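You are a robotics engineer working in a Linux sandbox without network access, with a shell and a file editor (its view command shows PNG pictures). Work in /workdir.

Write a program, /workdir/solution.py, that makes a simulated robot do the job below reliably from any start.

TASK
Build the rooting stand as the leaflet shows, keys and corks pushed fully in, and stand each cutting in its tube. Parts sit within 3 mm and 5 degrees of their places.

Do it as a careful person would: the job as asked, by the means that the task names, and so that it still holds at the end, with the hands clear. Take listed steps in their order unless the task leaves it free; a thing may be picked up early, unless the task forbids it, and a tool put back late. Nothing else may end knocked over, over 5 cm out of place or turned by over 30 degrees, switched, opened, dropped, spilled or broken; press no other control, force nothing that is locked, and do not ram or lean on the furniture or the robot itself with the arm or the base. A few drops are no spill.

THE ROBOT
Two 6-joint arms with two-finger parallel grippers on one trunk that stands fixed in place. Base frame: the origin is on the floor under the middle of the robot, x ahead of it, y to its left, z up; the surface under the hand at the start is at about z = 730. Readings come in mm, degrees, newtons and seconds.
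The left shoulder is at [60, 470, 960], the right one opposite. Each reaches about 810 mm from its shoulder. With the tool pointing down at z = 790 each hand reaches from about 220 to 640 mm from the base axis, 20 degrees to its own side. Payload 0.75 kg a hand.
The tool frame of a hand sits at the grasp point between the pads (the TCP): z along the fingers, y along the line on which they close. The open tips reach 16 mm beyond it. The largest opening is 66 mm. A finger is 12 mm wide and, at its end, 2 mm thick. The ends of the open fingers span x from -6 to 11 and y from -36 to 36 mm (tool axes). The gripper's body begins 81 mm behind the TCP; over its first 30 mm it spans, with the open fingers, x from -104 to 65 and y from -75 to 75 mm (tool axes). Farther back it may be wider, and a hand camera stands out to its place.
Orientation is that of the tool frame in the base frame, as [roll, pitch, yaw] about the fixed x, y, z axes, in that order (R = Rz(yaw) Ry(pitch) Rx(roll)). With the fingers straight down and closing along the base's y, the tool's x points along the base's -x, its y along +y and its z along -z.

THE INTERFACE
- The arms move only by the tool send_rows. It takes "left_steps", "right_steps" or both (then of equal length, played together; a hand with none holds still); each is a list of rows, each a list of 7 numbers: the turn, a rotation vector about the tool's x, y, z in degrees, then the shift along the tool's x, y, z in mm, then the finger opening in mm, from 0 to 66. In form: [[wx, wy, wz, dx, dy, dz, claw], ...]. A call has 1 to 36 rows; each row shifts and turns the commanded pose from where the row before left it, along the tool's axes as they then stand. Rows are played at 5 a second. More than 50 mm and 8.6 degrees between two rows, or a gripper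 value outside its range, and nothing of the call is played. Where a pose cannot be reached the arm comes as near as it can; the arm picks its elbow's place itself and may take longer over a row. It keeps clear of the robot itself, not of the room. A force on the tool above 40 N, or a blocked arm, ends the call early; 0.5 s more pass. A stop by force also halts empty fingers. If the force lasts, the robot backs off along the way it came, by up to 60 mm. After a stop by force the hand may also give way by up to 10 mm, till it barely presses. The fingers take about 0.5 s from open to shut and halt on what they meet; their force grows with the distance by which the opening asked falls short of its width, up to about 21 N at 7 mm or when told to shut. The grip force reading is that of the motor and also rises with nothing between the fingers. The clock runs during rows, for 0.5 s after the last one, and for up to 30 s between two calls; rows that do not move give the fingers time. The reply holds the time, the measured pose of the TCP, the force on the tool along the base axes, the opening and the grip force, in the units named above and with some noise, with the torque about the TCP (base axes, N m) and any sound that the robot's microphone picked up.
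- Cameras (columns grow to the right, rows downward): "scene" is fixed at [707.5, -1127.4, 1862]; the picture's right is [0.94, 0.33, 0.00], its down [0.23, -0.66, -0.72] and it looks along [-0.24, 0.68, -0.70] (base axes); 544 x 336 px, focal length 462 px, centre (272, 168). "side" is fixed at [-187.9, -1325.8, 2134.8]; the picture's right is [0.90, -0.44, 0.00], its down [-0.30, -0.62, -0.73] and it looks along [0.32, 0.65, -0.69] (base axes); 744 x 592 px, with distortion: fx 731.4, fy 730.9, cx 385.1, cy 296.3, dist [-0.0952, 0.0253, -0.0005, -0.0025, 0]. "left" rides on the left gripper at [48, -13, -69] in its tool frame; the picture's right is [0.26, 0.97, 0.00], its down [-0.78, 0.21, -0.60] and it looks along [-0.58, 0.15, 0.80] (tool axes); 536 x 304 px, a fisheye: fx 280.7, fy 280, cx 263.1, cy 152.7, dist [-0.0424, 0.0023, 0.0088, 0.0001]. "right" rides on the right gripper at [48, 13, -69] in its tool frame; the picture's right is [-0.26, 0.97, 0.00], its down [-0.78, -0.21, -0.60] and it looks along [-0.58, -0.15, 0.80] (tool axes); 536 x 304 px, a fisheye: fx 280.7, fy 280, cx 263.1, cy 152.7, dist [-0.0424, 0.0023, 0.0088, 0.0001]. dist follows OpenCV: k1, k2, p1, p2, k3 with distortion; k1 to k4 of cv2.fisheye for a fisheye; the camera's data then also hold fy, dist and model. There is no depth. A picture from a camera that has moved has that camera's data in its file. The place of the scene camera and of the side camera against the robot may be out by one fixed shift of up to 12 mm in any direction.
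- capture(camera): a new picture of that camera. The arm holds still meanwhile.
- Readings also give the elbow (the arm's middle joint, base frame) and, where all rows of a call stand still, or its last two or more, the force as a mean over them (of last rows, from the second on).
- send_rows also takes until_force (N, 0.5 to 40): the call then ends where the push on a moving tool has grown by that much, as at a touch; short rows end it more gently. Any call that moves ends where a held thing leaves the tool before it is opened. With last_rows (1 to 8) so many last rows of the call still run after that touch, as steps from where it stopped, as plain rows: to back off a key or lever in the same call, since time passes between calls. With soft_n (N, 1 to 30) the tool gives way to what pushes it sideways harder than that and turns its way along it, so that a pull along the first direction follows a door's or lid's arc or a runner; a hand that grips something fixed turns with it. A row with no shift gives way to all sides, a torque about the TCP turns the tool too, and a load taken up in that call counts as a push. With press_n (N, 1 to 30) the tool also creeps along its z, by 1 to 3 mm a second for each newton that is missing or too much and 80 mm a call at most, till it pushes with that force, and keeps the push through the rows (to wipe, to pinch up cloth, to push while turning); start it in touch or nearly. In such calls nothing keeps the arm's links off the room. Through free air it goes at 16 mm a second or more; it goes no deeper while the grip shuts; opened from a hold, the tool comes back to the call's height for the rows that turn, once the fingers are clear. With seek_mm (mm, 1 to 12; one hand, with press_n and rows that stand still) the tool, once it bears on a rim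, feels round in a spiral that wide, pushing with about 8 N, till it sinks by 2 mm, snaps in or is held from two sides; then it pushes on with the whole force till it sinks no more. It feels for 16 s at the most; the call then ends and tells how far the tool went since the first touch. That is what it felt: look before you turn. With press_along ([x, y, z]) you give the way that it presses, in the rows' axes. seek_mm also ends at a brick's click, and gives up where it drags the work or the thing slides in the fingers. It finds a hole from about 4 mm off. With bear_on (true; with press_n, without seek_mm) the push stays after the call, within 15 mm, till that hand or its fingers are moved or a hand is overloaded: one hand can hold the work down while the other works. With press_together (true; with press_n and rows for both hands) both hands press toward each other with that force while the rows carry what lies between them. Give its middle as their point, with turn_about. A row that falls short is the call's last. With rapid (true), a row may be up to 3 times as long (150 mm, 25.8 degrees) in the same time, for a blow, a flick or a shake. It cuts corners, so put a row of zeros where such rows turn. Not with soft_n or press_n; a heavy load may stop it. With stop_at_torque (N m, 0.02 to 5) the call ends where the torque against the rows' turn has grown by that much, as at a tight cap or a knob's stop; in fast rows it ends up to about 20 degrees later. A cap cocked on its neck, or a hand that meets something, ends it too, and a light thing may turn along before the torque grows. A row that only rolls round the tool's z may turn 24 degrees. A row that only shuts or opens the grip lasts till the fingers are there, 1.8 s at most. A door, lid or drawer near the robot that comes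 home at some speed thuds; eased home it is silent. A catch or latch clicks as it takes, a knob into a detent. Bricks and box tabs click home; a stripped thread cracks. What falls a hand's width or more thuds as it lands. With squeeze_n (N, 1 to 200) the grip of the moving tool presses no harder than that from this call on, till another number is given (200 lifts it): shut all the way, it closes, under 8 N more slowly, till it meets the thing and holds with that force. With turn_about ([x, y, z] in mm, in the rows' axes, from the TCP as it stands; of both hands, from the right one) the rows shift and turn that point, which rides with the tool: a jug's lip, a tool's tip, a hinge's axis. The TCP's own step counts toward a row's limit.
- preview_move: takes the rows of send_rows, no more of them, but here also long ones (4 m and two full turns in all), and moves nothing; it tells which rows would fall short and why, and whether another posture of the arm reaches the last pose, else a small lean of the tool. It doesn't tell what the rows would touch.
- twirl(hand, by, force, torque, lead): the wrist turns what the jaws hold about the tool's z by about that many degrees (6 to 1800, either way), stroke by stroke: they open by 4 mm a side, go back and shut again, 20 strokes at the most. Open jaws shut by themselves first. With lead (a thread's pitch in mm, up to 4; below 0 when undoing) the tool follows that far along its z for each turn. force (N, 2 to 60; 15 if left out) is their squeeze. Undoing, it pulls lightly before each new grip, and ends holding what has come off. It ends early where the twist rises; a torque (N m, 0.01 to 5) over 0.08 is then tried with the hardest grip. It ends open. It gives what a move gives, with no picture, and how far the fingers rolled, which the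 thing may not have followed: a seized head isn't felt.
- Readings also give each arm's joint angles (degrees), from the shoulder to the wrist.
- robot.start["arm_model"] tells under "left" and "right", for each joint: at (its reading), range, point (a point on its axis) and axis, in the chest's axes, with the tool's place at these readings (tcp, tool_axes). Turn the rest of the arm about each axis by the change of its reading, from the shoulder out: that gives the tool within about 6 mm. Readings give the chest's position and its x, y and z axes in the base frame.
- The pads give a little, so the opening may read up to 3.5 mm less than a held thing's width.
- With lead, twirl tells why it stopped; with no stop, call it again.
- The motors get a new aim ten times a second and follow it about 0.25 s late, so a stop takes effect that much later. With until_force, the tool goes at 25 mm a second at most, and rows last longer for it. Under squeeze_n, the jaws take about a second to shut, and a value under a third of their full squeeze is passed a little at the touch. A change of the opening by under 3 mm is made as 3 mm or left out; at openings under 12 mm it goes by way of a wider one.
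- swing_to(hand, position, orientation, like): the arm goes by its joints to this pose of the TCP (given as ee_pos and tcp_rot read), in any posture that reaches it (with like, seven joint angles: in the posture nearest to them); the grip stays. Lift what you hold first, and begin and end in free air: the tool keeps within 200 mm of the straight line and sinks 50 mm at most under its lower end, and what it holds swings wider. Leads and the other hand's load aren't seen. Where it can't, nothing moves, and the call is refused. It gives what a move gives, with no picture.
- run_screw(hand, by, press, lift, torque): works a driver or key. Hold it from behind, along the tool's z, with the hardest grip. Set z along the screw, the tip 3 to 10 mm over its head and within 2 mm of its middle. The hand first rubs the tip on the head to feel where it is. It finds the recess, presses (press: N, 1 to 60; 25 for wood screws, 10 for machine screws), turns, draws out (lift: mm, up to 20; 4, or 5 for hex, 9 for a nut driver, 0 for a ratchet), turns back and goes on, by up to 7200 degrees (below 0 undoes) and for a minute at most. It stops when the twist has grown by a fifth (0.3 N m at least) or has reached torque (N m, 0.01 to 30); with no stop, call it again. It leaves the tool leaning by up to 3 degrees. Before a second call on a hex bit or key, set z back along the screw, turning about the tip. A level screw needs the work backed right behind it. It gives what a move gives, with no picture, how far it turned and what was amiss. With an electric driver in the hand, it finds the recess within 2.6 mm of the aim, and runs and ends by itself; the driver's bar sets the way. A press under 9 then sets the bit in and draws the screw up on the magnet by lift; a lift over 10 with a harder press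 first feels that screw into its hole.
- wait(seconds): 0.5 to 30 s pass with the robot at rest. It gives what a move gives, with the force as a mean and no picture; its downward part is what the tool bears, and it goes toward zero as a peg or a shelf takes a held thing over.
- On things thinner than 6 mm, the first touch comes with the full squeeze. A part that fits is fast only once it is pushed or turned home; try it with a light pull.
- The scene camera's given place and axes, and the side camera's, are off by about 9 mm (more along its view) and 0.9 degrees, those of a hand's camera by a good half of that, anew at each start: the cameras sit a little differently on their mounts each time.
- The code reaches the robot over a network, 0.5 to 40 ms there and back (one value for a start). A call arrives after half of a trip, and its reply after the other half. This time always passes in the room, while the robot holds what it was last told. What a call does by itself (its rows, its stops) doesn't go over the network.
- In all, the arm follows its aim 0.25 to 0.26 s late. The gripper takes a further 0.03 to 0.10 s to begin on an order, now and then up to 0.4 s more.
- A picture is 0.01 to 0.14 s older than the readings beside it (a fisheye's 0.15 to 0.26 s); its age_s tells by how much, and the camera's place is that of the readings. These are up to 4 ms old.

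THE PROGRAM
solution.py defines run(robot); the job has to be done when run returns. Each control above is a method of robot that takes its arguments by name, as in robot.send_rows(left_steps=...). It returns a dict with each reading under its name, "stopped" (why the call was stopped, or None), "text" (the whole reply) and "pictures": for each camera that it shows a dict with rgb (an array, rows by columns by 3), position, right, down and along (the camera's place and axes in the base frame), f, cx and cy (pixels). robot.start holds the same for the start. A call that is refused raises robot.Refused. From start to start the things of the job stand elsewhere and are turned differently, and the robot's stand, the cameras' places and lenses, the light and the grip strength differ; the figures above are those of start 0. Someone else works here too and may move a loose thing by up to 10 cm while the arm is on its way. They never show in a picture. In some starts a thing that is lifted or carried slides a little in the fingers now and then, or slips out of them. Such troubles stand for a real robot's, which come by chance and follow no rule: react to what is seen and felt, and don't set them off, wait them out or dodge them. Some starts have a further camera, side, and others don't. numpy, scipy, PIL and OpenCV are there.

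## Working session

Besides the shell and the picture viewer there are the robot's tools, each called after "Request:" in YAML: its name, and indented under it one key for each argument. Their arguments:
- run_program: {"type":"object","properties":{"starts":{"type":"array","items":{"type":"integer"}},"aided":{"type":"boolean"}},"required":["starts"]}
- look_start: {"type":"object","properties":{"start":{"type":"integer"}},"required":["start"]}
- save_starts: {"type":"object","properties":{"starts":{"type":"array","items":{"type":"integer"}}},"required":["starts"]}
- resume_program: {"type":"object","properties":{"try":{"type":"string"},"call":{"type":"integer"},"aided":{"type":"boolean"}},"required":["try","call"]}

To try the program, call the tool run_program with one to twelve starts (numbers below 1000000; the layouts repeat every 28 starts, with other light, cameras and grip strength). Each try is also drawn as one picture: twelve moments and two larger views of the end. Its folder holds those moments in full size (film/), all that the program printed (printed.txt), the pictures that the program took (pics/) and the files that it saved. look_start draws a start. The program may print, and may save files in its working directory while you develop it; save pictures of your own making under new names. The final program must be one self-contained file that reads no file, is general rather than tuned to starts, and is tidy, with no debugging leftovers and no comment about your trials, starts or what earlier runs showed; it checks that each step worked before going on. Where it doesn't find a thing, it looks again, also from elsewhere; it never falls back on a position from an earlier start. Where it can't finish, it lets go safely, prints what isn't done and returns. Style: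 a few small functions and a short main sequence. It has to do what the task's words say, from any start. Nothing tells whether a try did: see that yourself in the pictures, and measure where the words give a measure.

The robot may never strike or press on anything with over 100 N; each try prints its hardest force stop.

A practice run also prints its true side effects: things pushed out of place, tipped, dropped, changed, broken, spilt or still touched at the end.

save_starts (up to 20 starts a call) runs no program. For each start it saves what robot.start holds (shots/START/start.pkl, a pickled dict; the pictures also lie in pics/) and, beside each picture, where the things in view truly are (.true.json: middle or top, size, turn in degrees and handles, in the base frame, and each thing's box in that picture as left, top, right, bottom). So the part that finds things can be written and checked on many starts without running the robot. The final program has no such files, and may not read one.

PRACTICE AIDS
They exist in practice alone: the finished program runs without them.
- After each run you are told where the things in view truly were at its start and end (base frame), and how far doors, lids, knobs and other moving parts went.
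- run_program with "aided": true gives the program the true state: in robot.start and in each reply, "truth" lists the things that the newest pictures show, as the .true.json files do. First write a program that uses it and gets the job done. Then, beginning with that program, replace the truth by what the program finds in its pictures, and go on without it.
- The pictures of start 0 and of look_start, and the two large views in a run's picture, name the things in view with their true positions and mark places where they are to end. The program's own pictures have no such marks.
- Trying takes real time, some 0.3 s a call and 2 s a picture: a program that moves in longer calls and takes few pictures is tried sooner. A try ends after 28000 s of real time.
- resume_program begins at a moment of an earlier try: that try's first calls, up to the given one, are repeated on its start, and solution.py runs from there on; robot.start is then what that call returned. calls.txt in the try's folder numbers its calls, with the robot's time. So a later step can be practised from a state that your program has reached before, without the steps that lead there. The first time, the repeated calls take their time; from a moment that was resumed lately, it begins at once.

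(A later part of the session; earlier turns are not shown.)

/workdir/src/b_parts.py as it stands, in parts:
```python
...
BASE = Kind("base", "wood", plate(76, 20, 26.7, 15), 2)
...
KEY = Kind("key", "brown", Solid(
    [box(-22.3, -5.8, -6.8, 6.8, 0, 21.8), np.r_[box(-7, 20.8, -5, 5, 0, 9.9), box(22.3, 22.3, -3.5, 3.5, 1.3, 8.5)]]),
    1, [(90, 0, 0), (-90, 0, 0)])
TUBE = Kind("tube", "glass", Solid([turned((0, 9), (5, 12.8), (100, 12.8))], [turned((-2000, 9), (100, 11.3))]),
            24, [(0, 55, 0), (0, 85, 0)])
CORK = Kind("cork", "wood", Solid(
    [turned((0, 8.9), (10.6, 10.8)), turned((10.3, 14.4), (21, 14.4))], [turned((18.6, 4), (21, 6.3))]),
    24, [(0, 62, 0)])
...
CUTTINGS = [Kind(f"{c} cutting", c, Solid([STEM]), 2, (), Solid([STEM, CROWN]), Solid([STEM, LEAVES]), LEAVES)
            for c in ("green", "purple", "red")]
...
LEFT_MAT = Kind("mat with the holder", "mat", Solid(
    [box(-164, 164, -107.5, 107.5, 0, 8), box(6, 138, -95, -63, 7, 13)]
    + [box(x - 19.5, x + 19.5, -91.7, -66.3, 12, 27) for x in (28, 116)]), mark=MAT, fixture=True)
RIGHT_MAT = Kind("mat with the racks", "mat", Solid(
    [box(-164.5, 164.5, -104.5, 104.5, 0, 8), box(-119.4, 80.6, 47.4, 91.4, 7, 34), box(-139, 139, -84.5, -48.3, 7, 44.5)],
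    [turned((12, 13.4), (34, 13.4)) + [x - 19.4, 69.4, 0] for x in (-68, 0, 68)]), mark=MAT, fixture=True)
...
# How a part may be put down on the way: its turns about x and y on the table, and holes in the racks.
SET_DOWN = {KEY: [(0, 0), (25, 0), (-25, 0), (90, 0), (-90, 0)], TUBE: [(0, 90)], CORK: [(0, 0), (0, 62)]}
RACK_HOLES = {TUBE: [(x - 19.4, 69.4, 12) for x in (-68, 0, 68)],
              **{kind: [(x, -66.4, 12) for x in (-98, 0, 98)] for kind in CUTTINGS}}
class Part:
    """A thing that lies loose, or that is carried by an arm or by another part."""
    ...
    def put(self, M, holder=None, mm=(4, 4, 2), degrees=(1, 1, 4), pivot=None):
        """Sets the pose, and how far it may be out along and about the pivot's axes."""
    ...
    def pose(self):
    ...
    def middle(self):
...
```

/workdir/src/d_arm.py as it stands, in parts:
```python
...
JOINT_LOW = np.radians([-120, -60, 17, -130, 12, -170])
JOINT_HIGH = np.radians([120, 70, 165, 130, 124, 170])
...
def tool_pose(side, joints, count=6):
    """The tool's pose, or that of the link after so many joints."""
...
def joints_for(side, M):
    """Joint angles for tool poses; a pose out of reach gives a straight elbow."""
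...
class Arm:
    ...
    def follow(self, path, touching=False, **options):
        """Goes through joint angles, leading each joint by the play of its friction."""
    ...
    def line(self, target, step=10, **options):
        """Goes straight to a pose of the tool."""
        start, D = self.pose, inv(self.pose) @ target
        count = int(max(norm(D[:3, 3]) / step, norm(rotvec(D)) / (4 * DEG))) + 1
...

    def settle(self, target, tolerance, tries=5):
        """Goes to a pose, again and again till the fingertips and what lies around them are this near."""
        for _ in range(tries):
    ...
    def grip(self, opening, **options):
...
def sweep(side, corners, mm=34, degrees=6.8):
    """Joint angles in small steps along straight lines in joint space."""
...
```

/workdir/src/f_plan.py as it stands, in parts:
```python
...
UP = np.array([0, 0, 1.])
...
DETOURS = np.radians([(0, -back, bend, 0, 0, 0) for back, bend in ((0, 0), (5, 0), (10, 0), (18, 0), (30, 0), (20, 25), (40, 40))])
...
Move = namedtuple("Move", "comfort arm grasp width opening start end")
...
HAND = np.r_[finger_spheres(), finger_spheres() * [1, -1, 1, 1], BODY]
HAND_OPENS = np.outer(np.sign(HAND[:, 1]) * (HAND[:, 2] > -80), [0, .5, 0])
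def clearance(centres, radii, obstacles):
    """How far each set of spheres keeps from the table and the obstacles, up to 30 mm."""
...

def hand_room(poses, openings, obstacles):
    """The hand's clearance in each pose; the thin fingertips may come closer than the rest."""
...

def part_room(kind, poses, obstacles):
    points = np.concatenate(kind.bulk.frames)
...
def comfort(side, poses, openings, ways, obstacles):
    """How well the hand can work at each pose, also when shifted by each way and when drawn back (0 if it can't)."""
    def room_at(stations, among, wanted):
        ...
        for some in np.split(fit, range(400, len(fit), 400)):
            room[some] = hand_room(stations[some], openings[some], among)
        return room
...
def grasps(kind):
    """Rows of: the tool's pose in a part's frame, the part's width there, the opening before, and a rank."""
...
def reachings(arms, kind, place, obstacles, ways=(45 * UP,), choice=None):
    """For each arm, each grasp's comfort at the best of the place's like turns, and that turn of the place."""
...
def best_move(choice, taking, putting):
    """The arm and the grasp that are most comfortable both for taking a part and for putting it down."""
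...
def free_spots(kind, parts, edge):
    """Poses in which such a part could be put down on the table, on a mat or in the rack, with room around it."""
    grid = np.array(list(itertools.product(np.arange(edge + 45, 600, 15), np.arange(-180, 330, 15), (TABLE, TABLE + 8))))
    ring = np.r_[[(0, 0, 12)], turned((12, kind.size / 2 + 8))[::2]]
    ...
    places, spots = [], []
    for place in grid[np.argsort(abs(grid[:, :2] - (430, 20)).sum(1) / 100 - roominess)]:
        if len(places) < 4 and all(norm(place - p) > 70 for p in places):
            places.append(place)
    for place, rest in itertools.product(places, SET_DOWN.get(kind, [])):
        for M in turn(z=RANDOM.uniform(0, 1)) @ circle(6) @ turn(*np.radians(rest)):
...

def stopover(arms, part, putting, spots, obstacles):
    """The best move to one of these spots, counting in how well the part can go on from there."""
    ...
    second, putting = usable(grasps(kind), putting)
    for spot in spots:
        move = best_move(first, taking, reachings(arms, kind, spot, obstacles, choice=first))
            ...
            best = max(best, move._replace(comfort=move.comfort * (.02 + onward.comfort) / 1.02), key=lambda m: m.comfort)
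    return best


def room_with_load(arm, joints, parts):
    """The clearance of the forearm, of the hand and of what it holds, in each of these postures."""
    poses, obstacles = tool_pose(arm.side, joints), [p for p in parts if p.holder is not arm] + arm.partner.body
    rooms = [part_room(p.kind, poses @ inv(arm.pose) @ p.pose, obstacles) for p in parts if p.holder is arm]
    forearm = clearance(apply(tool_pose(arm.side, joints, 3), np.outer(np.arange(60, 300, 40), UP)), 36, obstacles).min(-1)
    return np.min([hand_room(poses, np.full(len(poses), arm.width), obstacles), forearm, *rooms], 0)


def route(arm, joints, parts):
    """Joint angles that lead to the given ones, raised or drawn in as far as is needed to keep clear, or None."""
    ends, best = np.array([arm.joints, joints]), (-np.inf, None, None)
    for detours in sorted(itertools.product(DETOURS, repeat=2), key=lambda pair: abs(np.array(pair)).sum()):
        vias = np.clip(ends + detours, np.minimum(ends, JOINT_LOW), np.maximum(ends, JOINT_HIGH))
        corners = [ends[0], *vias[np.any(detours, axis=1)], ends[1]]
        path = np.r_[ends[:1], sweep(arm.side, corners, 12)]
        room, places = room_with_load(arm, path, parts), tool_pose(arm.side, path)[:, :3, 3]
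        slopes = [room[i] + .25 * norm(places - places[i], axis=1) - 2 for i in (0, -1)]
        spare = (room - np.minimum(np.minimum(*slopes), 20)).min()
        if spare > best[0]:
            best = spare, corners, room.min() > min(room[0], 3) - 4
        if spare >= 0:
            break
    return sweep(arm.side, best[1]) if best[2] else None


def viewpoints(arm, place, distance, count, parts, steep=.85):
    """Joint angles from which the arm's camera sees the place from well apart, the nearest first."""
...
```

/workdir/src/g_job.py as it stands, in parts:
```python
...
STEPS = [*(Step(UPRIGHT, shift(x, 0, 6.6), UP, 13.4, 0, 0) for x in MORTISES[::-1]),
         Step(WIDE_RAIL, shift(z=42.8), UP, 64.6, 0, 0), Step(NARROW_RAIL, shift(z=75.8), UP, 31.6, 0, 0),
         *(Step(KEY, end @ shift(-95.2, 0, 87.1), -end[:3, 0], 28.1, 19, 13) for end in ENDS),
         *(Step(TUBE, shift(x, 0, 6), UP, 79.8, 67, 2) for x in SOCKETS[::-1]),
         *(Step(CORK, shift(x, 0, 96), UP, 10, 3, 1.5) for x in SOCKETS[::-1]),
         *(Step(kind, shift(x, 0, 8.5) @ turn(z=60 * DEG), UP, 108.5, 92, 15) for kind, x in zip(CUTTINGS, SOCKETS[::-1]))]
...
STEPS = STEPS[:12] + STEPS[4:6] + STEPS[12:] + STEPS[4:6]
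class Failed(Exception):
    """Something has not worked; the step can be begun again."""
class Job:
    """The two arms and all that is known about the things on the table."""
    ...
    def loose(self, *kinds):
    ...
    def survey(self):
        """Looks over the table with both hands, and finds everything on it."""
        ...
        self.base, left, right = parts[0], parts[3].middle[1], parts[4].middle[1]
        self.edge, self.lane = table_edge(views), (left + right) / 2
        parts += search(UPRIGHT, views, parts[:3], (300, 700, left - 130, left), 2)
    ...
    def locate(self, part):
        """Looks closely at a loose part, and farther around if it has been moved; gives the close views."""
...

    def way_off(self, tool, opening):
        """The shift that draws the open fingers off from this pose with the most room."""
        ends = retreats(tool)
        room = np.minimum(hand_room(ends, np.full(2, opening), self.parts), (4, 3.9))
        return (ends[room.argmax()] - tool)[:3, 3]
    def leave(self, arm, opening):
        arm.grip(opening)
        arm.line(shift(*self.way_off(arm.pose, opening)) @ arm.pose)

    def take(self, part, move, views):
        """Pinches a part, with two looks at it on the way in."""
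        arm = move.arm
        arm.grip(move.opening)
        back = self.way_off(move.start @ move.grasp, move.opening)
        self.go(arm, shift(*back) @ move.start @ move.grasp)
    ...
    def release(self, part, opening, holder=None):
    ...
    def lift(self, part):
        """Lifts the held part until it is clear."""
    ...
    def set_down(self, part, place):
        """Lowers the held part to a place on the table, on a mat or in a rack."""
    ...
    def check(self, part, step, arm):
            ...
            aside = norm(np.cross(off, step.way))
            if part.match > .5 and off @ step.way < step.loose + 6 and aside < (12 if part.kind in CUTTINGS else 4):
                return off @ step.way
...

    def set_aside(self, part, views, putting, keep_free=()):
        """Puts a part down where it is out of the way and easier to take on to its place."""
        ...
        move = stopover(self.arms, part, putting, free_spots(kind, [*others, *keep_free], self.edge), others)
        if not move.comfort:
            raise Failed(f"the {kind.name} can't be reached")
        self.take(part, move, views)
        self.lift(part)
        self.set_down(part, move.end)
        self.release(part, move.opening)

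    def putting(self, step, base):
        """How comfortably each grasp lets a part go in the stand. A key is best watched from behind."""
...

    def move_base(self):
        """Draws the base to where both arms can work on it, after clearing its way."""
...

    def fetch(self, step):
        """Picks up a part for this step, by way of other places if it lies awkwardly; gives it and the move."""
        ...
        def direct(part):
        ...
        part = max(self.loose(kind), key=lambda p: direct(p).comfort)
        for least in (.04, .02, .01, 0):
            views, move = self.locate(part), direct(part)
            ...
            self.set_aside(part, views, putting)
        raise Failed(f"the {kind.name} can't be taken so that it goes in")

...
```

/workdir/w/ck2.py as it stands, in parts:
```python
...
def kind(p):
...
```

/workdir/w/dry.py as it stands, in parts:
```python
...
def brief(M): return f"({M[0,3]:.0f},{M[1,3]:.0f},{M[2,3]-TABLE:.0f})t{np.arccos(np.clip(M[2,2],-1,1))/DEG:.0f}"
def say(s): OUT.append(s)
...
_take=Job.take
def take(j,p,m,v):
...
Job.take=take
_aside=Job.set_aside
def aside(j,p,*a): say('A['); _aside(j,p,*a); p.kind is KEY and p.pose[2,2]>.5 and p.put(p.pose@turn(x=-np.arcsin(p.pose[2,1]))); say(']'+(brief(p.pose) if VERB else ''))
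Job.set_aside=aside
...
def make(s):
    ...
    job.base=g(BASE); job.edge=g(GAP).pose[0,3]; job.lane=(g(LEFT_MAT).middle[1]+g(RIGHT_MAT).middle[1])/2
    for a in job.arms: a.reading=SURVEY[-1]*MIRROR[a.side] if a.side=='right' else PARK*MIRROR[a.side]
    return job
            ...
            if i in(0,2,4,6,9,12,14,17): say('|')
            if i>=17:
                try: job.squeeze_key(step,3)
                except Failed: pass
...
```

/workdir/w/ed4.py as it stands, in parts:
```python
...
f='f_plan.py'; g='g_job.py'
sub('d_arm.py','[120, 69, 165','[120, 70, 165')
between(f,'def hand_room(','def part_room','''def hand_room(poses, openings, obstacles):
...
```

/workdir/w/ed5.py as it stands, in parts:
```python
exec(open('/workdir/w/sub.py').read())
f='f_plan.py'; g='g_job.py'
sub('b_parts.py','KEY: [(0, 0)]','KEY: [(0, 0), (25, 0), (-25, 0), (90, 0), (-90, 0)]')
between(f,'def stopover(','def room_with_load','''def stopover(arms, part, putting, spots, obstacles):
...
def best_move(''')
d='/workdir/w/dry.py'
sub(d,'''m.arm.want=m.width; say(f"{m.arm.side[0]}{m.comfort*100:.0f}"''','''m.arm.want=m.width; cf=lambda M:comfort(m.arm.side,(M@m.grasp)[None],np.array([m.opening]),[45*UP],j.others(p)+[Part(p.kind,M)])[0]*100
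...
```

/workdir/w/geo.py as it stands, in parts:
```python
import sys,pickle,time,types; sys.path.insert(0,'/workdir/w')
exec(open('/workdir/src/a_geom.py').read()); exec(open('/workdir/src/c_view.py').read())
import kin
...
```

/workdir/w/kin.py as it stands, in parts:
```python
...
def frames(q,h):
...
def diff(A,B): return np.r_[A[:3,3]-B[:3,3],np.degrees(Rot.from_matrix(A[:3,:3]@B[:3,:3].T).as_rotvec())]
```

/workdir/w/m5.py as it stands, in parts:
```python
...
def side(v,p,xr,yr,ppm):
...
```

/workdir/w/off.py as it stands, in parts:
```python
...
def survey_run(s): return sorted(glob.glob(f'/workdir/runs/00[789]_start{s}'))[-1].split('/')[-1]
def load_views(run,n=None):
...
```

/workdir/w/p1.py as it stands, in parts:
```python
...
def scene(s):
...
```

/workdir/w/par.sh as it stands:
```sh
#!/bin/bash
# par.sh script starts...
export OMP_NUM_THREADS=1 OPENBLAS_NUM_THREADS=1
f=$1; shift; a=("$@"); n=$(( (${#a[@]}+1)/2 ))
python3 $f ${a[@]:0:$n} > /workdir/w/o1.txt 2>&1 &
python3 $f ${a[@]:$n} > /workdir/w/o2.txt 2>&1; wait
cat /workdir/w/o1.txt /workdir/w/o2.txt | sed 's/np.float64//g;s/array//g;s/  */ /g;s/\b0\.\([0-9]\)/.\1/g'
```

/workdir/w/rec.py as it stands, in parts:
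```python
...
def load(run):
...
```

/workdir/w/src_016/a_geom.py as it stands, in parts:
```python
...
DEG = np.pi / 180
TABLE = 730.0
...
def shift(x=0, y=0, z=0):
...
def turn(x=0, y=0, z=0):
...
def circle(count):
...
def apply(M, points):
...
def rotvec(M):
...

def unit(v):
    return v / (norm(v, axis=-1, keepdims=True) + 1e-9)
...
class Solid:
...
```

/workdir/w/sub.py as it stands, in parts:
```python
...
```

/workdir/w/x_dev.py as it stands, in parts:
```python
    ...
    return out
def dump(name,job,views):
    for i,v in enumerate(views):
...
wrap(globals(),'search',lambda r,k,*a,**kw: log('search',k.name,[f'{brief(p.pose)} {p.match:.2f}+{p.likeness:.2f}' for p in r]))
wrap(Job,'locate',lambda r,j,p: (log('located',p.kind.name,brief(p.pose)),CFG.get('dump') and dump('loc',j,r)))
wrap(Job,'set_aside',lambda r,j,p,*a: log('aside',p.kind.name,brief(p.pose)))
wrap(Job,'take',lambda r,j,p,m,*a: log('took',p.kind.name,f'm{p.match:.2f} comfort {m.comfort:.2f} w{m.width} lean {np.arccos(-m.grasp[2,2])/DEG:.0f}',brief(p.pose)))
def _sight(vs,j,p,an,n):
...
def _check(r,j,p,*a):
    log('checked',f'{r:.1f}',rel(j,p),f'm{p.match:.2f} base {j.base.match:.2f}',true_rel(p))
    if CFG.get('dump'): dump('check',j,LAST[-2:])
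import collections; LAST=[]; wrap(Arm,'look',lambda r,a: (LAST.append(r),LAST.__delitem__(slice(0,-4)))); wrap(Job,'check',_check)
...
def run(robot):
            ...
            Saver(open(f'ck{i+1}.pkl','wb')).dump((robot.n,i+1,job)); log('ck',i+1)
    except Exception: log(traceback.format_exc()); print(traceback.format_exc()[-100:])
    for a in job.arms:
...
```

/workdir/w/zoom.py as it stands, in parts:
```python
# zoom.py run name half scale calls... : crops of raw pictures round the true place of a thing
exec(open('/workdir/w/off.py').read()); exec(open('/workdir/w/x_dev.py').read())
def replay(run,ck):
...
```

```bash
cd /workdir; cat > w/ed6.py <<'EOF'
exec(open('/workdir/w/sub.py').read())
f='f_plan.py'; g='g_job.py'
between(f,'def hand_room(','def part_room','''def hand_room(side, poses, openings, obstacles):
    """The clearance of the hand and the forearm in each pose; the thin fingertips may come closer than the rest."""
    hand = apply(poses, HAND[:, :3] + np.multiply.outer(openings, HAND_OPENS))
    forearm = apply(tool_pose(side, joints_for(side, poses), 3), np.outer(np.arange(60, 300, 40), UP))
    gaps = clearance(np.concatenate([hand, forearm], 1), np.r_[HAND[:, 3], [34] * 6], obstacles)
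    leeway = np.r_[np.interp(HAND[:, 2], (-80, -20, 12), (-6, 0, 4)), [-6] * 6]
    return np.maximum(gaps + leeway, np.minimum(gaps, gaps / 4)).min(-1)


''')
sub(f,'hand_room(stations[some]','hand_room(side, stations[some]')
between(f,'def room_with_load','def viewpoints','''def room_with_load(arm, joints, parts):
    """The clearance of the arm and of what it holds, in each of these postures."""
    poses, obstacles = tool_pose(arm.side, joints), [p for p in parts if p.holder is not arm] + arm.partner.body
    rooms = [part_room(p.kind, poses @ inv(arm.pose) @ p.pose, obstacles) for p in parts if p.holder is arm]
    return np.min([hand_room(arm.side, poses, np.full(len(poses), arm.width), obstacles), *rooms], 0)


def route(arm, joints, parts):
    """Joint angles that lead to the given ones, by such detours as are needed to keep clear, or None."""
    ends, best = np.array([arm.joints, joints]), (-np.inf,)
    usual = sorted(np.array(list(itertools.product(DETOURS, repeat=2))), key=lambda pair: abs(pair).sum())
    for i in range(len(usual) + 150):
        detours = usual[i] if i < len(usual) else best[1] + RANDOM.normal(size=(2, 6)) * np.eye(2)[i % 2, :, None] * 7 * DEG
        vias = np.clip(ends + detours, np.minimum(ends, JOINT_LOW), np.maximum(ends, JOINT_HIGH))
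        corners = [ends[0], *vias[np.any(detours, axis=1)], ends[1]]
        path = np.r_[ends[:1], sweep(arm.side, corners, 12)]
        room, places = room_with_load(arm, path, parts), tool_pose(arm.side, path)[:, :3, 3]
        slopes = [room[k] + .2 * norm(places - places[k], axis=1) - 2 for k in (0, -1)]
        spare, floor = (room - np.minimum(np.minimum(*slopes), 18)).min(), min(room[0], 2) - 3
        best = max(best, (spare + 3 * min(room.min() - floor, 0), detours, corners, room.min() > floor), key=lambda b: b[0])
        if best[0] > -3 * (i >= len(usual)) or room[-1] < floor:
            break
    return sweep(arm.side, best[2]) if best[3] else None


''')
sub(g,'''    def way_off(self, tool, opening):''','''    def way_off(self, arm, tool):''')
sub(g,'hand_room(ends, np.full(2, opening), self.parts)','hand_room(arm.side, ends, np.full(2, arm.opening), self.parts)')
sub(g,'self.way_off(arm.pose, opening)','self.way_off(arm, arm.pose)')
sub(g,'self.way_off(move.start @ move.grasp, move.opening)','self.way_off(arm, move.start @ move.grasp)')
EOF
python3 w/ed6.py;  time timeout 570 w/par.sh w/dry.py 18 12 10 13 | cut -c1-700
```

```text
18 l7 | l97 l77 | l63 l66 | l100 wl89 l93 wl84 | r57 r59 A[ r0(0,32) ] l16 | l64 wl63 r55 wl64 r66 wl64 | | r15 r34 r17 | wr33 wl6 24s 140
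12 l5 | l76 l33 | l47 l47 | l82 wr89 A[ l0(8,25) ] A[ l7(41,37) ] l65 wl84 | r72 r84 r70 | r77 wl53 r52 wl53 A[ r6(16,68) ] r57 wr64 | | r25 r36 r23 | wr35 !there is no room for the hand! 30s 143
10 l6 | l83 l61 | l56 l56 | l88 wr89 l7(45,51) wl84 | r68 r52 A[ r0(14,8) ] A[ l2(6,33) ] r98 | r73 wl54 r89 wl57 r51 wr61 | | r24 r36 r23 | wr33 !there is no room for the hand! 33s 140
13 A[ l31 ] l7 | l100 l100 | l61 l66 | l87 wl89 l86 wl89 | l82 r67 A[ r0(0,9) ] A[ l5(71,56) ] r11 | r55 wl64 r52 wl64 r19 wl64 | | A[ r1(58,58) ] l3(26,25) A[ r3(69,68) ] r4(24,24) r8(18,43) | wr33 wl3 40s 143
real	1m15.432s
user	2m9.691s
sys	0m1.304s
```

```bash
cd /workdir; cat > w/ed7.py <<'EOF'
exec(open('/workdir/w/sub.py').read())
f='f_plan.py'; g='g_job.py'
sub('b_parts.py','TUBE: [(0, 90)], CORK','TUBE: [(0, 90), (0, 72)],\n            CORK')
sub(f,'''    """Poses in which such a part could be put down on the table, on a mat or in the rack, with room around it."""
''','''    """Poses in which such a part could be let go on the table, on a mat or in a rack, each with how it then rests."""
''')
between(f,'    for place, rest in itertools.product(places','def stopover','''    for place, tilt in itertools.product(places, SET_DOWN.get(kind, [])):
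        M = turn(*np.radians(tilt))
        for heading in turn(z=RANDOM.uniform(0, 1)) @ circle(6):
            turns = heading @ M, heading @ min(kind.rests, key=lambda rest: norm(rest - M))
            spots.append([shift(*place - [*apply(T, kind.middle)[:2], apply(T, kind.solid.corners)[:, 2].min()]) @ T for T in turns])
    for mat, hole in itertools.product([p for p in parts if p.kind is RIGHT_MAT], RACK_HOLES.get(kind, [])):
        if part_room(kind, mat.pose[None] @ shift(*hole) @ shift(z=38), parts) > 2:
            spots += [(M, M) for M in mat.pose @ shift(*hole) @ circle(12)[:1 if kind is TUBE else 6]]
    return spots


''')
between(f,'    for spot in spots:','    return best\n','''    for spot, settled in spots:
        move = best_move(first, taking, reachings(arms, kind, spot, obstacles, choice=first))
        if move.comfort > best.comfort:
            onward = best_move(second, reachings(arms, kind, settled, obstacles, choice=second), putting)
            merit = move.comfort * (.02 + onward.comfort) * (1 if norm(rotvec(inv(spot) @ settled)) < 10 * DEG else .4)
            best = max(best, move._replace(comfort=merit), key=lambda m: m.comfort)
''')
sub(g,'for least in (.04, .02, .01, 0):','for least in np.array([.03, .015, .005, 0]) / (6 if kind in CUTTINGS else 1):')
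d='/workdir/w/dry.py'
sub(d,"say(']'+","p.kind is TUBE and .1<p.pose[2,2]<.9 and (say('drop'),p.put(p.pose@shift(0,0,0)),flat(p)); say(']'+")
sub(d,"_aside=Job","""def flat(p):
    z=p.pose[:3,2]; M=turn(z=np.arctan2(z[1],z[0]))@turn(y=np.pi/2); M[:3,3]=p.pose[:3,3]; M[2,3]=apply(p.pose,p.kind.solid.corners)[:,2].min()+12.8; p.put(M)
_aside=Job""")
sub(d,"            if i>=17:\n","            if i>=17 and VERB:\n")
EOF
python3 w/ed7.py; (w/par.sh w/dry.py 0 1 2 3 4 5 6 7 8 9 10 11 12 13 14 15 16 17 18 19 20 21 22 23 24 25 26 27 | cut -c1-500) 
```

```text
0 l4 | l98 l92 | l64 l65 | l92 wr89 l65 wl84 | r80 r96 r79 | r86 wl63 r97 wl64 r8(59,14) wl64 | | r1(2,52) r23 r23 | 22s 122
1 l5 | l98 l84 | l56 l58 | l97 wr89 l94 wl84 | r80 r90 r80 | r86 wl63 r96 wl64 r89 wl64 | | r23 r4(25,22) r23 | 19s 125
2 l3 | l100 l94 | l63 l67 | l100 wr89 l73 wl89 | l89 r75 A[ r3(43,35) ] l2(29,8) | r76 wl64 r23 wl64 r12 wl64 | | r30 r23 r23 | 27s 146
3 A[ l89 ] l7 | l98 l97 | l59 l61 | l97 wr89 l65 wl84 | r80 r96 r63 | l100 wl63 r93 wl64 r3(24,14) wl64 | | r26 r23 r23 | 37s 149
4 A[ l18 ] l7 | l95 l75 | l62 l66 | A[ l0(38,43) ] A[ l1(25,23) ] l100 wl89 A[ l0(40,40) ] l2(22,23) wl84 | l59 r78 r43 | r56 wl62 r24 wl64 A[ !the cork can't be reached! A[ !the cork can't be reached! A[ !the cork can't be reached! A[ !the cork can't be reached! A[ !the cork can't be reached! GAVE UP 44s 149
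5 r3 | l78 l32 | l49 l51 | l85 wr89 l40 wl84 | r69 r82 r72 | r76 wl53 r86 wl55 r59 wr62 | | r19 r36 r23 | 22s 149
6 A[ l45 ] l6 | l100 l100 | l59 l65 | l100 wl89 A[ l0(32,31) ] A[ l0(27,35) ] A[ l0(41,34) ] A[ l0(29,35) ] !the key can't be taken so that it goes in! A[ l0(41,38) ] A[ l1(38,9) ] l59 wl89 | l50 l4(22,20) A[ r0(3,32) ] A[ l13 ] l6(20,29) | l66 wl64 r66 wl64 r56 wl64 | | l9(32,45) r4(25,24) r16 | 72s 158
7 l6 | l98 l93 | l62 l64 | l97 wr89 l93 wl84 | r80 r96 r75 | r86 wl63 r33 wl64 r3(37,9) wl64 | | r6(11,52) r23 r23 | 20s 158
8 l5 | l79 l33 | l49 l48 | l87 wr89 A[ l3(41,37) ] l75 wl84 | r66 r66 A[ r6(44,79) ] r4(19,23) | r66 wl53 r87 wl56 r95 wr61 | | r5(11,42) r36 r23 | 33s 158
9 l2 | l96 l82 | l60 l62 | l69 wr89 l46 wl83 | r81 r93 r4(17,23) | r87 wl62 r85 wl64 r76 wr64 | | r35 r23 r23 | 27s 158
10 l6 | l83 l61 | l56 l56 | l88 wr89 l7(45,51) wl84 | r68 r52 A[ r0(14,9) ] l3(7,40) | r73 wl54 r89 wl57 r51 wr61 | | r24 r36 r23 | 34s 158
11 l6 | l85 l50 | l54 l56 | l89 wr89 l78 wl84 | r71 r66 r65 | r76 wl55 r68 wl58 r44 wr63 | | r16 r36 r23 | 28s 158
12 l5 | l76 l33 | l47 l47 | l82 wr89 A[ l0(8,25) ] A[ l3(33,21) ] l70 wl84 | r72 r84 r70 | r77 wl53 r52 wl53 A[ r5(14,63) ] r46 wr64 | | r25 r36 r23 | 35s 158
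13 A[ l32 ] l7 | l100 l100 | l61 l66 | l87 wl89 l86 wl89 | l82 r67 A[ r0(1,35) drop ] A[ l11 ] l7(24,29) | r55 wl64 r51 wl64 r19 wl64 | | r1(38,3) r4(24,24) r8(18,43) | 49s 164
14 A[ r13 ] r2 | l57 l16 | l41 l39 | l76 wr89 l39 wl83 | r58 r79 r12 | r61 wl47 r80 wl51 r89 wr54 | | r29 r36 r36 | 24s 138
15 l4 | l98 l97 | l60 l62 | l97 wr89 A[ l0(42,31) ] A[ l0(43,19) ] l15 wl84 | r80 r75 A[ r10(21,47) ] r98 | r63 wl63 r46 wl64 r23 wl64 | | r1(38,4) r23 r24 | 34s 144
16 A[ l27 ] l7 | l100 l98 | l63 l67 | l100 wr89 l100 wl89 | l81 r82 A[ r1(49,57) drop ] A[ l14 ] l20 | r73 wl64 r76 wl64 r75 wl64 | | r26 r22 r23 | 51s 147
17 A[ r29 ] r1 | l84 l65 | l52 l53 | l89 wr89 l78 wl84 | r69 r88 r96 | r76 wl54 r71 wl57 r61 wr62 | | r26 r36 r23 | 33s 149
18 l7 | l97 l77 | l63 l66 | l100 wl89 l93 wl84 | r57 r59 A[ r0(0,28) ] l7(38,19) | l64 wl63 r55 wl64 r66 wl64 | | r15 r34 r17 | 21s 152
19 A[ r19 ] r3 <lim-9j5> <jump357> | l85 l35 | l31 l57 | l88 wr89 A[ l3(33,47) ] l73 wl84 | r69 r89 r83 | r70 wl55 r79 wl58 r37 wr62 | | r14 r36 r23 | 37s 155
20 l7 | l100 l100 | l62 l66 | l100 wl89 l100 wl89 | l99 l71 r75 | l94 wl64 l15 wl64 r21 wl64 | | l11 r4(25,24) r17 | 27s 155
21 l6 | l98 l68 | l62 l63 | l97 wr89 l93 wl84 | l86 r96 r75 | r86 wl63 r89 wl64 r50 wl64 | | r26 r23 r23 | 25s 155
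22 A[ l90 ] A[ r94 ] l5 | l100 l100 | l59 l64 | l100 wl89 A[ l0(17,31) ] A[ l0(28,31) ] A[ l0(28,30) ] A[ r1(7,47) ] !the key can't be taken so that it goes in! l72 wl89 | l90 r66 r45 | l97 wl64 r70 wl64 l14 wl64 | | l12 r4(25,24) r14 | 79s 155
23 A[ l18 ] l7 | l98 l94 | l62 l64 | l97 wr89 l65 wl84 | r80 r82 A[ r3(83,66) drop ] l2(8,23) | r86 wl63 r74 wl64 r73 wl64 | | r2(4,52) r23 r23 | 53s 155
24 l7 | l98 l90 | l59 l60 | l97 wr89 l94 wl84 | r80 r96 r33 | r86 wl63 r81 wl64 r78 wl64 | | r4(8,52) r23 r23 | 20s 155
25 l7 | l98 l96 | l59 l60 | l97 wr89 l92 wl84 | r80 r60 A[ r2(53,39) ] A[ l8(43,77) ] l13 | r88 wl63 r87 wl64 r57 wl64 | | r7(14,52) r23 r23 | 41s 161
26 l7 | l98 l94 | l62 l65 | l97 wr89 l92 wl84 | r80 r96 r100 | r86 wl63 r97 wl64 r41 wl64 | | r6(11,52) r23 r23 | 23s 161
27 A[ l62 ] l7 <lim-9j5> <jump357> | l100 l100 | l64 l67 | l100 wr89 l38 wl89 | r65 r77 A[ r2(28,66) drop ] l5(22,25) | r66 wl64 r82 wl64 r4(63,7) wl64 | | r27 r22 r23 | 38s 166
```

```bash
cd /workdir; cat > w/ed8.py <<'EOF'
exec(open('/workdir/w/sub.py').read())
f='f_plan.py'; g='g_job.py'
between(f,'    grid = np.array(list(','    ring = ','''    grid = np.array(list(itertools.product(np.arange(edge + 45, 600, 15), np.arange(-300, 400, 15), (TABLE, TABLE + 8))))
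''')
between(f,'    for place in grid[np.argsort','    for place, tilt','''    for focus in ((430, 20), (350, 250), (350, -200), (430, 20), (400, 150), (400, -100)):
        merit = roominess - norm(grid[:, :2] - focus, axis=1) / 30 - 100 * sum(norm(grid - p, axis=1) < 70 for p in places)
        places.append(grid[merit.argmax()])
''')
sub(f,'@ circle(6):\n            turns','@ circle(8):\n            turns')
sub(f,'''(1 if norm(rotvec(inv(spot) @ settled)) < 10 * DEG else .4)
''','''(1 if norm(rotvec(inv(spot) @ settled)) < 10 * DEG else .5)
''')
sub(f,'''def room_with_load''','''def drag(arms, stations, obstacles):
    """The arm and the grasp that are most comfortable for drawing the base through these poses."""
    choice = [grasp._replace(tool=end @ grasp.tool) for end in BASE.symmetries for grasp in grasps(BASE)]
    tools, _, openings, ranks = map(np.array, zip(*choice))
    moves = []
    for arm in arms:
        values = np.min([comfort(arm.side, M @ tools, openings, [], [*obstacles, Part(BASE, M)]) for M in stations], 0)
        values *= ranks * (abs(np.diff(joints_for(arm.side, stations[:, None] @ tools), axis=0)).max((0, 2)) < 60 * DEG)
        moves.append(Move(values.max(), arm, *choice[values.argmax()][:3], stations[0], stations[-1]))
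    return max(moves, key=lambda move: move.comfort)


def room_with_load''')
sub('a_geom.py','''def unit(v)''','''def glide(start, end, count):
    """So many poses in even steps from the start to the end, with the end."""
    D = inv(start) @ end
    return np.array([start @ pose(rotvec(D) * t, D[:3, 3] * t) for t in np.arange(1, count + 1) / count])


def unit(v)''')
between('d_arm.py','        start, D = self.pose, inv','\n    def settle','''        D = inv(self.pose) @ target
        count = int(max(norm(D[:3, 3]) / step, norm(rotvec(D)) / (4 * DEG))) + 1
        return self.follow(joints_for(self.side, glide(self.pose, target, count)), **options)
''')
between(g,'    def set_aside(self','    def putting','''    def aside(self, part, putting, keep_free=()):
        """The best move that takes a part to where it is out of the way and easier to take on to its place."""
        others = self.others(part)
        return stopover(self.arms, part, putting, free_spots(part.kind, [*others, *keep_free], self.edge), others)

    def set_aside(self, part, move, views):
        self.take(part, move, views)
        self.lift(part)
        self.set_down(part, move.end)
        self.release(part, move.opening)

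''')
sub(g,'''        arm = move.arm
        arm.grip(move.opening)
''','''        if not move.comfort:
            raise Failed(f"the {part.kind.name} can't be reached")
        arm = move.arm
        arm.grip(move.opening)
''')
between(g,'    def move_base(self','    def fetch','''    def base_way(self):
        """Poses that lead the base, turning midway between the mats, to where both arms can work on it."""
        start = self.base.pose
        place = shift(max(345, self.edge + 100), np.clip(20, self.lane - 32, self.lane + 32), TABLE) @ turn(z=30 * DEG)
        stations = np.r_[[start], glide(start, min(place @ BASE.symmetries, key=lambda M: norm(rotvec(inv(start) @ M))), 30)]
        leeway = np.maximum(self.lane_width / 2 - apply(stations, BASE.solid.corners)[..., 1].max(1) + stations[:, 1, 3], 0)
        beyond = stations[:, 1, 3] - np.clip(stations[:, 1, 3], self.lane - leeway, self.lane + leeway)
        stations[:, 1, 3] -= beyond - np.linspace(beyond[0], beyond[-1], 31)
        return stations

    def move_base(self):
        """Draws the base to where it is built on, after clearing its way."""
        base, swept = self.base, [Part(BASE, M) for M in self.base_way()[::3]]
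        for part in self.loose(KEY, TUBE, CORK):
            if part_room(part.kind, shift(z=3) @ part.pose[None], swept) < 12:
                views, step = self.locate(part), next(s for s in STEPS if s.kind is part.kind)
                self.set_aside(part, self.aside(part, self.putting(step, swept[-1].pose), swept), views)
        views = self.locate(base)
        move = drag(self.arms, self.base_way()[::6], self.others(base))
        self.take(base, move, views)
        way = self.base_way()
        move.arm.follow(joints_for(move.arm.side, shift(z=2) @ way[1:] @ move.grasp))
        move.arm.line(way[-1] @ move.grasp)
        self.release(base, move.opening)
        self.locate(base)
        if base.pose[0, 0] < 0:
            base.put(base.pose @ turn(z=np.pi))
        if norm(base.middle - apply(way[-1], BASE.middle)) > 20 or base.pose[1, 0] < .3:
            raise Failed("the base hasn't come along")

''')
between(g,'        for least in np.array','        raise Failed(f"the {kind.name} can\'t be taken','''        for haste in np.array([1, 3, 9, 27, 1000]) * (10 if kind in CUTTINGS else 1):
            views, move = self.locate(part), direct(part)
            if move.comfort * haste > .1 or move.comfort * haste > (aside := self.aside(part, putting)).comfort:
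                self.take(part, move, views)
                self.lift(part)
                return part, move
            self.set_aside(part, aside, views)
''')
sub(g,"self.edge, self.lane = table_edge(views), (left + right) / 2","self.edge, self.lane, self.lane_width = table_edge(views), (left + right) / 2, left - right - 220")
d='/workdir/w/dry.py'
sub(d,"    for a in job.arms: a.reading","""    job.lane_width=g(LEFT_MAT).middle[1]-g(RIGHT_MAT).middle[1]-220
    for p in job.loose(*CUTTINGS): p.put(shift(*p.pose[:3,3])@turn(z=-30*DEG))
    for a in job.arms: a.reading""")
EOF
python3 w/ed8.py; cat > w/q4.py <<'EOF'
exec(open('/workdir/w/dry.py').read().split("if __name__")[0])
for s in map(int,sys.argv[1:]):
    job=make(s); W=job.base_way(); mats=job.loose(LEFT_MAT,RIGHT_MAT); P=apply(W,BASE.solid.frames[0][BASE.solid.frames[0][:,2]<1]+[0,0,4])
    d=np.min([m.kind.solid.distance(apply(inv(m.pose),P.reshape(-1,3))).reshape(len(W),-1).min(1) for m in mats],0); m=drag(job.arms,W[::6],[p for p in job.others(job.base) if p.kind not in(KEY,TUBE,CORK)])
    print(s,f'lane {job.lane:.0f} w{job.lane_width:.0f} yaw{np.arctan2(W[0,1,0],W[0,0,0])/DEG%180:.0f} gap {d[0]:.0f} {d.min():.0f} {d[-1]:.0f} {m.arm.side[0]}{m.comfort*100:.0f} step{norm(np.diff(W[:,:3,3],axis=0),axis=1).max():.0f}',end=' | ')
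EOF
w/par.sh w/q4.py $(seq 0 27)
```

```text
0 lane 38 w263 yaw88 gap 17 9 30 l18 step5 | 1 lane -12 w260 yaw179 gap 84 13 13 r21 step4 | 2 lane 79 w265 yaw166 gap 42 12 14 l15 step7 | 3 lane 49 w257 yaw133 gap 24 20 20 l25 step5 | 4 lane 85 w272 yaw11 gap 77 21 22 l26 step3 | 5 lane -17 w251 yaw13 gap 58 7 7 r14 step4 | 6 lane 139 w267 yaw85 gap 21 8 18 l22 step6 | 7 lane 36 w251 yaw32 gap 28 28 29 l24 step4 | 8 lane -12 w262 yaw169 gap 43 13 13 l19 step4 | 9 lane -16 w274 yaw139 gap 28 20 20 l11 step5 | 10 lane 41 w263 yaw31 gap 45 28 28 l24 step3 | 11 lane -14 w263 yaw179 gap 47 14 14 l24 step4 | 12 lane -23 w263 yaw170 gap 72 15 15 r21 step2 | 13 lane 137 w279 yaw171 gap 70 25 25 l26 step6 | 14 lane -13 w252 yaw39 gap 26 8 8 r14 step4 | 15 lane 37 w260 yaw144 gap 37 30 30 l17 step6 | 16 lane 94 w250 yaw8 gap 74 11 11 l26 step5 | 17 lane -10 w286 yaw32 gap 55 27 27 r11 step5 | 18 lane 88 w262 yaw162 gap 49 16 16 l26 step2 | 19 lane -12 w261 yaw90 gap 18 5 14 r13 step5 | 20 lane 142 w272 yaw164 gap 73 20 20 l26 step4 | 21 lane 39 w263 yaw15 gap 65 31 31 l24 step5 | 22 lane 139 w262 yaw96 gap 16 7 16 l21 step7 | 23 lane 44 w249 yaw31 gap 22 22 50 l26 step3 | 24 lane 45 w209 yaw11 gap 51 14 14 l26 step3 | 25 lane 37 w231 yaw158 gap 28 19 19 l25 step5 | 26 lane 38 w262 yaw174 gap 47 30 30 l26 step5 | 27 lane 92 w262 yaw7 gap 48 19 19 l26 step3 | 
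```

```bash
cd /workdir; python3 w/map.py 24 25 20 23; (timeout 560 w/par.sh w/dry.py 4 6 13 15 22 23 0 2 7 19 | cut -c1-500) 
```

```text
Traceback (most recent call last):
 File "/workdir/w/dry.py", line 63, in <module>
 job.attempt(job.move_base)
 ~~~~~~~~~~~^^^^^^^^^^^^^^^
 File "solution_src", line 1499, in attempt
 File "solution_src", line 1438, in move_base
 File "/workdir/w/dry.py", line 35, in aside
 def aside(j,p,*a): say('A['); _aside(j,p,*a); p.kind is KEY and p.pose[2,2]>.5 and p.put(p.pose@turn(x=-np.arcsin(p.pose[2,1]))); p.kind is TUBE and .1<p.pose[2,2]<.9 and (say('drop'),p.put(p.pose@shift(0,0,0)),flat(p)); say(']'+(brief(p.pose) if VERB else ''))
 ~~~~~~^^^^^^^^
 File "solution_src", line 1407, in set_aside
 File "/workdir/w/dry.py", line 29, in take
 m.arm.want=m.width; cf=lambda M:comfort(m.arm.side,(M@m.grasp)[None],np.([m.opening]),[45*UP],j.others(p)+[Part(p.kind,M)])[0]*100
 ^^^^^^^^^^
AttributeError: 'NoneType' object has no attribute 'want' and no __dict__ for setting new attributes
23 A[ l94 ] A[ l96 ] A[ r56 ] A[ r78 ] A[ r5(7,73) ] A[ l20 ] A[ r5(84,42) drop ] l26 | l98 l94 | l61 l63 | l97 wr89 l94 wl84 | r80 r82 A[ l4(15,84) ] l17 | l100 wl63 r89 wl64 r89 wl64 | | r1(38,4) r23 r23 | 220s 141
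0 A[ l94 ] A[ l89 ] A[ r90 ] A[ r33 ] A[ r21 ] l18 | l98 l92 | l62 l63 | l97 wr89 l88 wl84 | r80 r83 r79 | l100 wl63 r47 wl64 r41 wl64 | | r21 r23 r23 | 120s 143
Traceback (most recent call last):
 File "/workdir/w/dry.py", line 63, in <module>
 job.attempt(job.move_base)
 ~~~~~~~~~~~^^^^^^^^^^^^^^^
 File "solution_src", line 1499, in attempt
 File "solution_src", line 1438, in move_base
 File "solution_src", line 1404, in aside
 File "solution_src", line 1006, in free_spots
ValueError: attempt to get argmax of an empty sequence
```

```bash
cd /workdir; ls shots/24 shots/24/pics; python3 -c "
import json,glob
for f in sorted(glob.glob('shots/24/pics/*side.true.json')+glob.glob('shots/24/pics/*scene.true.json'))[:1]:
    d=json.load(open(f)); d=d if isinstance(d,list) else d.get('things',d)
    for t in d: print(t['name'],t.get('centre'),t.get('yaw'))
"
```

```text
shots/24:
pics
start.pkl

shots/24/pics:
000_left.json
000_left.png
000_left.true.json
000_right.json
000_right.png
000_right.true.json
000_scene.json
000_scene.png
000_scene.true.json
000_side.json
000_side.png
000_side.true.json
stand base [424.0, 36.0, 740.0] 12.0
stand upright [469.0, 186.0, 794.0] -86.0
tenon key [315.0, 284.0, 749.0] 77.0
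stand upright [557.0, 192.0, 794.0] -86.0
tenon key [267.0, 250.0, 749.0] -159.0
wide rail [460.0, 337.0, 743.0] 4.0
narrow rail [466.0, 258.0, 743.0] 4.0
rooting tube [277.0, -115.0, 788.0] -55.0
green cutting [443.0, -235.0, 830.0] -24.0
rooting tube [323.0, -175.0, 788.0] -79.0
purple cutting [543.0, -220.0, 832.0] -24.0
rooting tube [619.0, -160.0, 780.0] 36.0
red cutting [344.0, -243.0, 829.0] -24.0
cork collar [557.0, -159.0, 748.0] -8.0
cork collar [470.0, -164.0, 748.0] -175.0
cork collar [547.0, -111.0, 748.0] 122.0
```

```bash
cd /workdir; cat > w/ed9.py <<'EOF'
exec(open('/workdir/w/sub.py').read())
f='f_plan.py'; g='g_job.py'
sub(g,"            if part_room(part.kind, shift(z=3) @ part.pose[None], swept) < 12:","""            outline = apply(part.pose, np.concatenate(part.kind.solid.frames))
            if BASE.solid.distance(apply(inv(self.base_way()), outline)).min() < 10:""")
sub(f,"        places.append(grid[merit.argmax()])\n","        places += list(grid[np.argsort(-merit)[:1]])\n")
sub('/workdir/w/dry.py',"    m.arm.want=m.width;","    if not m.comfort: return _take(j,p,m,v)\n    m.arm.want=m.width;")
EOF
python3 w/ed9.py;  (timeout 560 w/par.sh w/dry.py 4 6 13 15 22 23 0 2 7 19 | cut -c1-500) 
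```

```text
4 A[ l25 ] l26 | l95 l75 | l62 l66 | A[ l0(38,43) ] A[ l5(36,44) ] l100 wl89 A[ l0(40,40) ] l2(22,23) wl84 | l59 r78 r43 | r56 wl62 r24 wl64 A[ r0(0,34) ] r38 wl64 | | r17 r34 r23 | 56s 140
6 A[ l45 ] l22 | l100 l100 | l59 l65 | l100 wl89 A[ l0(32,32) ] A[ l5(33,47) ] l100 wl89 | l50 A[ l32 ] l14 A[ r0(2,29) ] A[ l15 ] l20 | l66 wl64 r65 wl64 r60 wl64 | | l11 r4(24,24) r19 | 138s 144
13 A[ l32 ] l26 | l100 l100 | l61 l66 | l87 wl89 l86 wl89 | l82 r66 A[ r0(0,33) drop ] l7(29,25) | r55 wl64 r52 wl64 r19 wl64 | | l2(7,45) r4(24,24) r16 | 41s 146
15 l17 | l98 l97 | l60 l62 | l97 wr89 A[ l1(8,37) ] l94 wl84 | r80 r75 A[ r10 ] r16 | r63 wl63 r48 wl64 r46 wl64 | | r21 r23 r23 | 57s 149
22 A[ l90 ] A[ r94 ] l21 | l100 l100 | l59 l64 | l100 wl89 A[ l0(17,32) ] A[ l1(26,15) ] l100 wl89 | l90 r66 r45 | l100 wl64 r70 wl64 r30 wl64 | | l10 r4(24,24) r17 | 104s 152
23 A[ l20 ] A[ r4(83,41) drop ] l26 | l98 l94 | l62 l64 | l97 wr89 l65 wl84 | r80 r82 A[ l5(21,80) ] l9(36,25) | r76 wl63 r74 wl64 r73 wl64 | | r1(38,4) r23 r23 | 84s 140
0 l18 | l98 l92 | l64 l65 | l92 wr89 l65 wl84 | r80 r83 r79 | r86 wl63 r97 wl64 A[ r36 ] r59 wl64 | | r21 r23 r23 | 38s 140
2 l15 | l100 l94 | l63 l67 | l100 wl89 l73 wl89 | l89 r82 A[ r2(32,41) ] l4(14,25) | r76 wl64 r23 wl64 r12 wl64 | | r29 r23 r23 | 42s 147
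7 l24 | l98 l93 | l62 l64 | l97 wr89 l93 wl84 | r80 r96 r71 | r86 wl63 r33 wl64 A[ r27 ] r42 wl64 | | r16 r23 r23 | 35s 148
19 A[ r19 ] A[ r78 ] r13 | l85 l35 | l31 l57 | l88 wr89 A[ l4(33,47) ] l79 wl84 | r69 r89 r86 | r70 wl55 r79 wl58 r37 wr62 | | r25 r36 r23 | 65s 150
```

View /workdir/w/a.png

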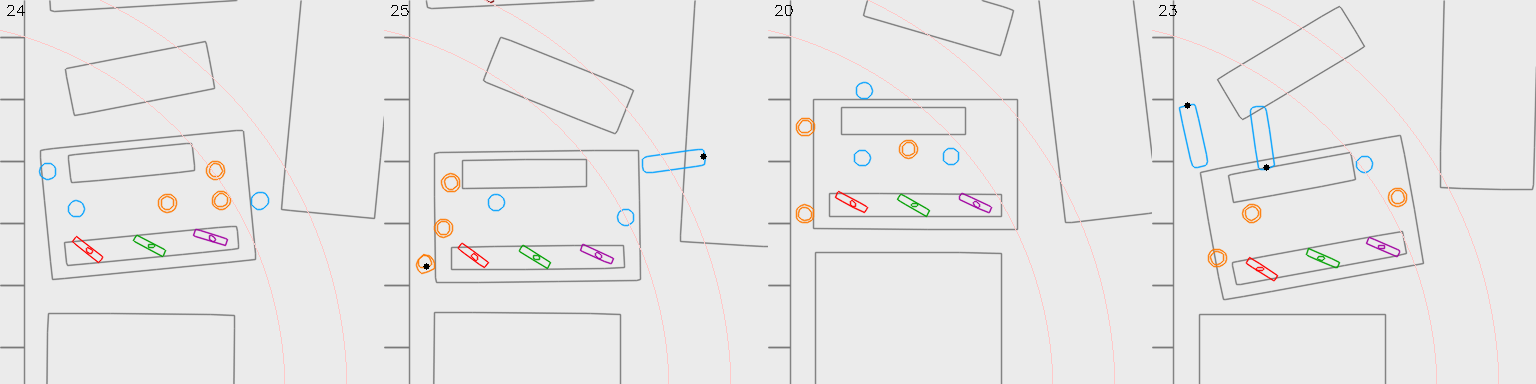

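```bash
cd /workdir; cat > w/mem.py <<'EOF'
exec(open('/workdir/w/off.py').read()); import resource
rss=lambda: resource.getrusage(0).ru_maxrss//1024
arms,views,truth=load_views(survey_run(6)); print(rss())
job=Job(arms['left'].robot); job.arms=list(arms.values()); job.look_around=lambda: views; t=time.process_time(); job.survey(); print(rss(),time.process_time()-t)
EOF
OMP_NUM_THREADS=1 python3 w/mem.py; free -m; cat /sys/fs/cgroup/memory.max 2>/dev/null; df -h /workdir | tail -1; du -sh runs
```

```text
158
225 79.19161446700001
               total        used        free      shared  buff/cache   available
Mem:            3984         332        3505          13         375        3652
Swap:              0           0           0
/dev/vda        252G  3.5G   78G   5% /
1.9G	runs
```

```bash
cd /workdir; cat > w/ed10.py <<'EOF'
exec(open('/workdir/w/sub.py').read())
d='/workdir/w/x_dev.py'
sub(d,"wrap(Job,'set_aside',lambda r,j,p,*a: log('aside',p.kind.name,brief(p.pose)))","wrap(Job,'set_aside',lambda r,j,p,*a: log('aside',p.kind.name,brief(p.pose),true_abs(p)))\nwrap(Job,'aside',lambda m,j,p,*a: log('plan',f'{m.comfort:.4f}',m.comfort and (m.arm.side,brief(m.end))))")
sub(d,"def dump(name","""def true_abs(p):
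    T=[t for t in ROBOT.last.get('truth') or [] if t['name'].split()[-1] in(p.kind.name.split()[-1],'collar'*(p.kind is CORK))]
    if not T: return ''
    t=min(T,key=lambda t:norm(t['centre']-p.middle)); return f"TRUE d{(p.middle-t['centre']).round()}t{t.get('tilt')}"
def dump(name""")
sub(d,"log('located',p.kind.name,brief(p.pose))","log('located',p.kind.name,brief(p.pose),true_abs(p))")
sub(d,"lean {np.arccos(-m.grasp[2,2])/DEG:.0f}',brief(p.pose))","lean {np.arccos(-m.arm.pose[2,2])/DEG:.0f} {m.arm.side}',brief(p.pose))")
sub(d,"dump('check',j,LAST[-2:])","dump('check',j,LAST[-2:])")
sub(d,"""    except Exception: log(""","""    except BaseException: log(""")
sub('g_job.py',"""            if part.match > .5 and off""","""            if part.match > .5 and off""")
EOF
python3 w/ed10.py; echo '{"dump":1}' > w/cfg.json; python3 w/build.py w/x_dev.py; python3 -c "import solution"
```

```text
(no output)
```

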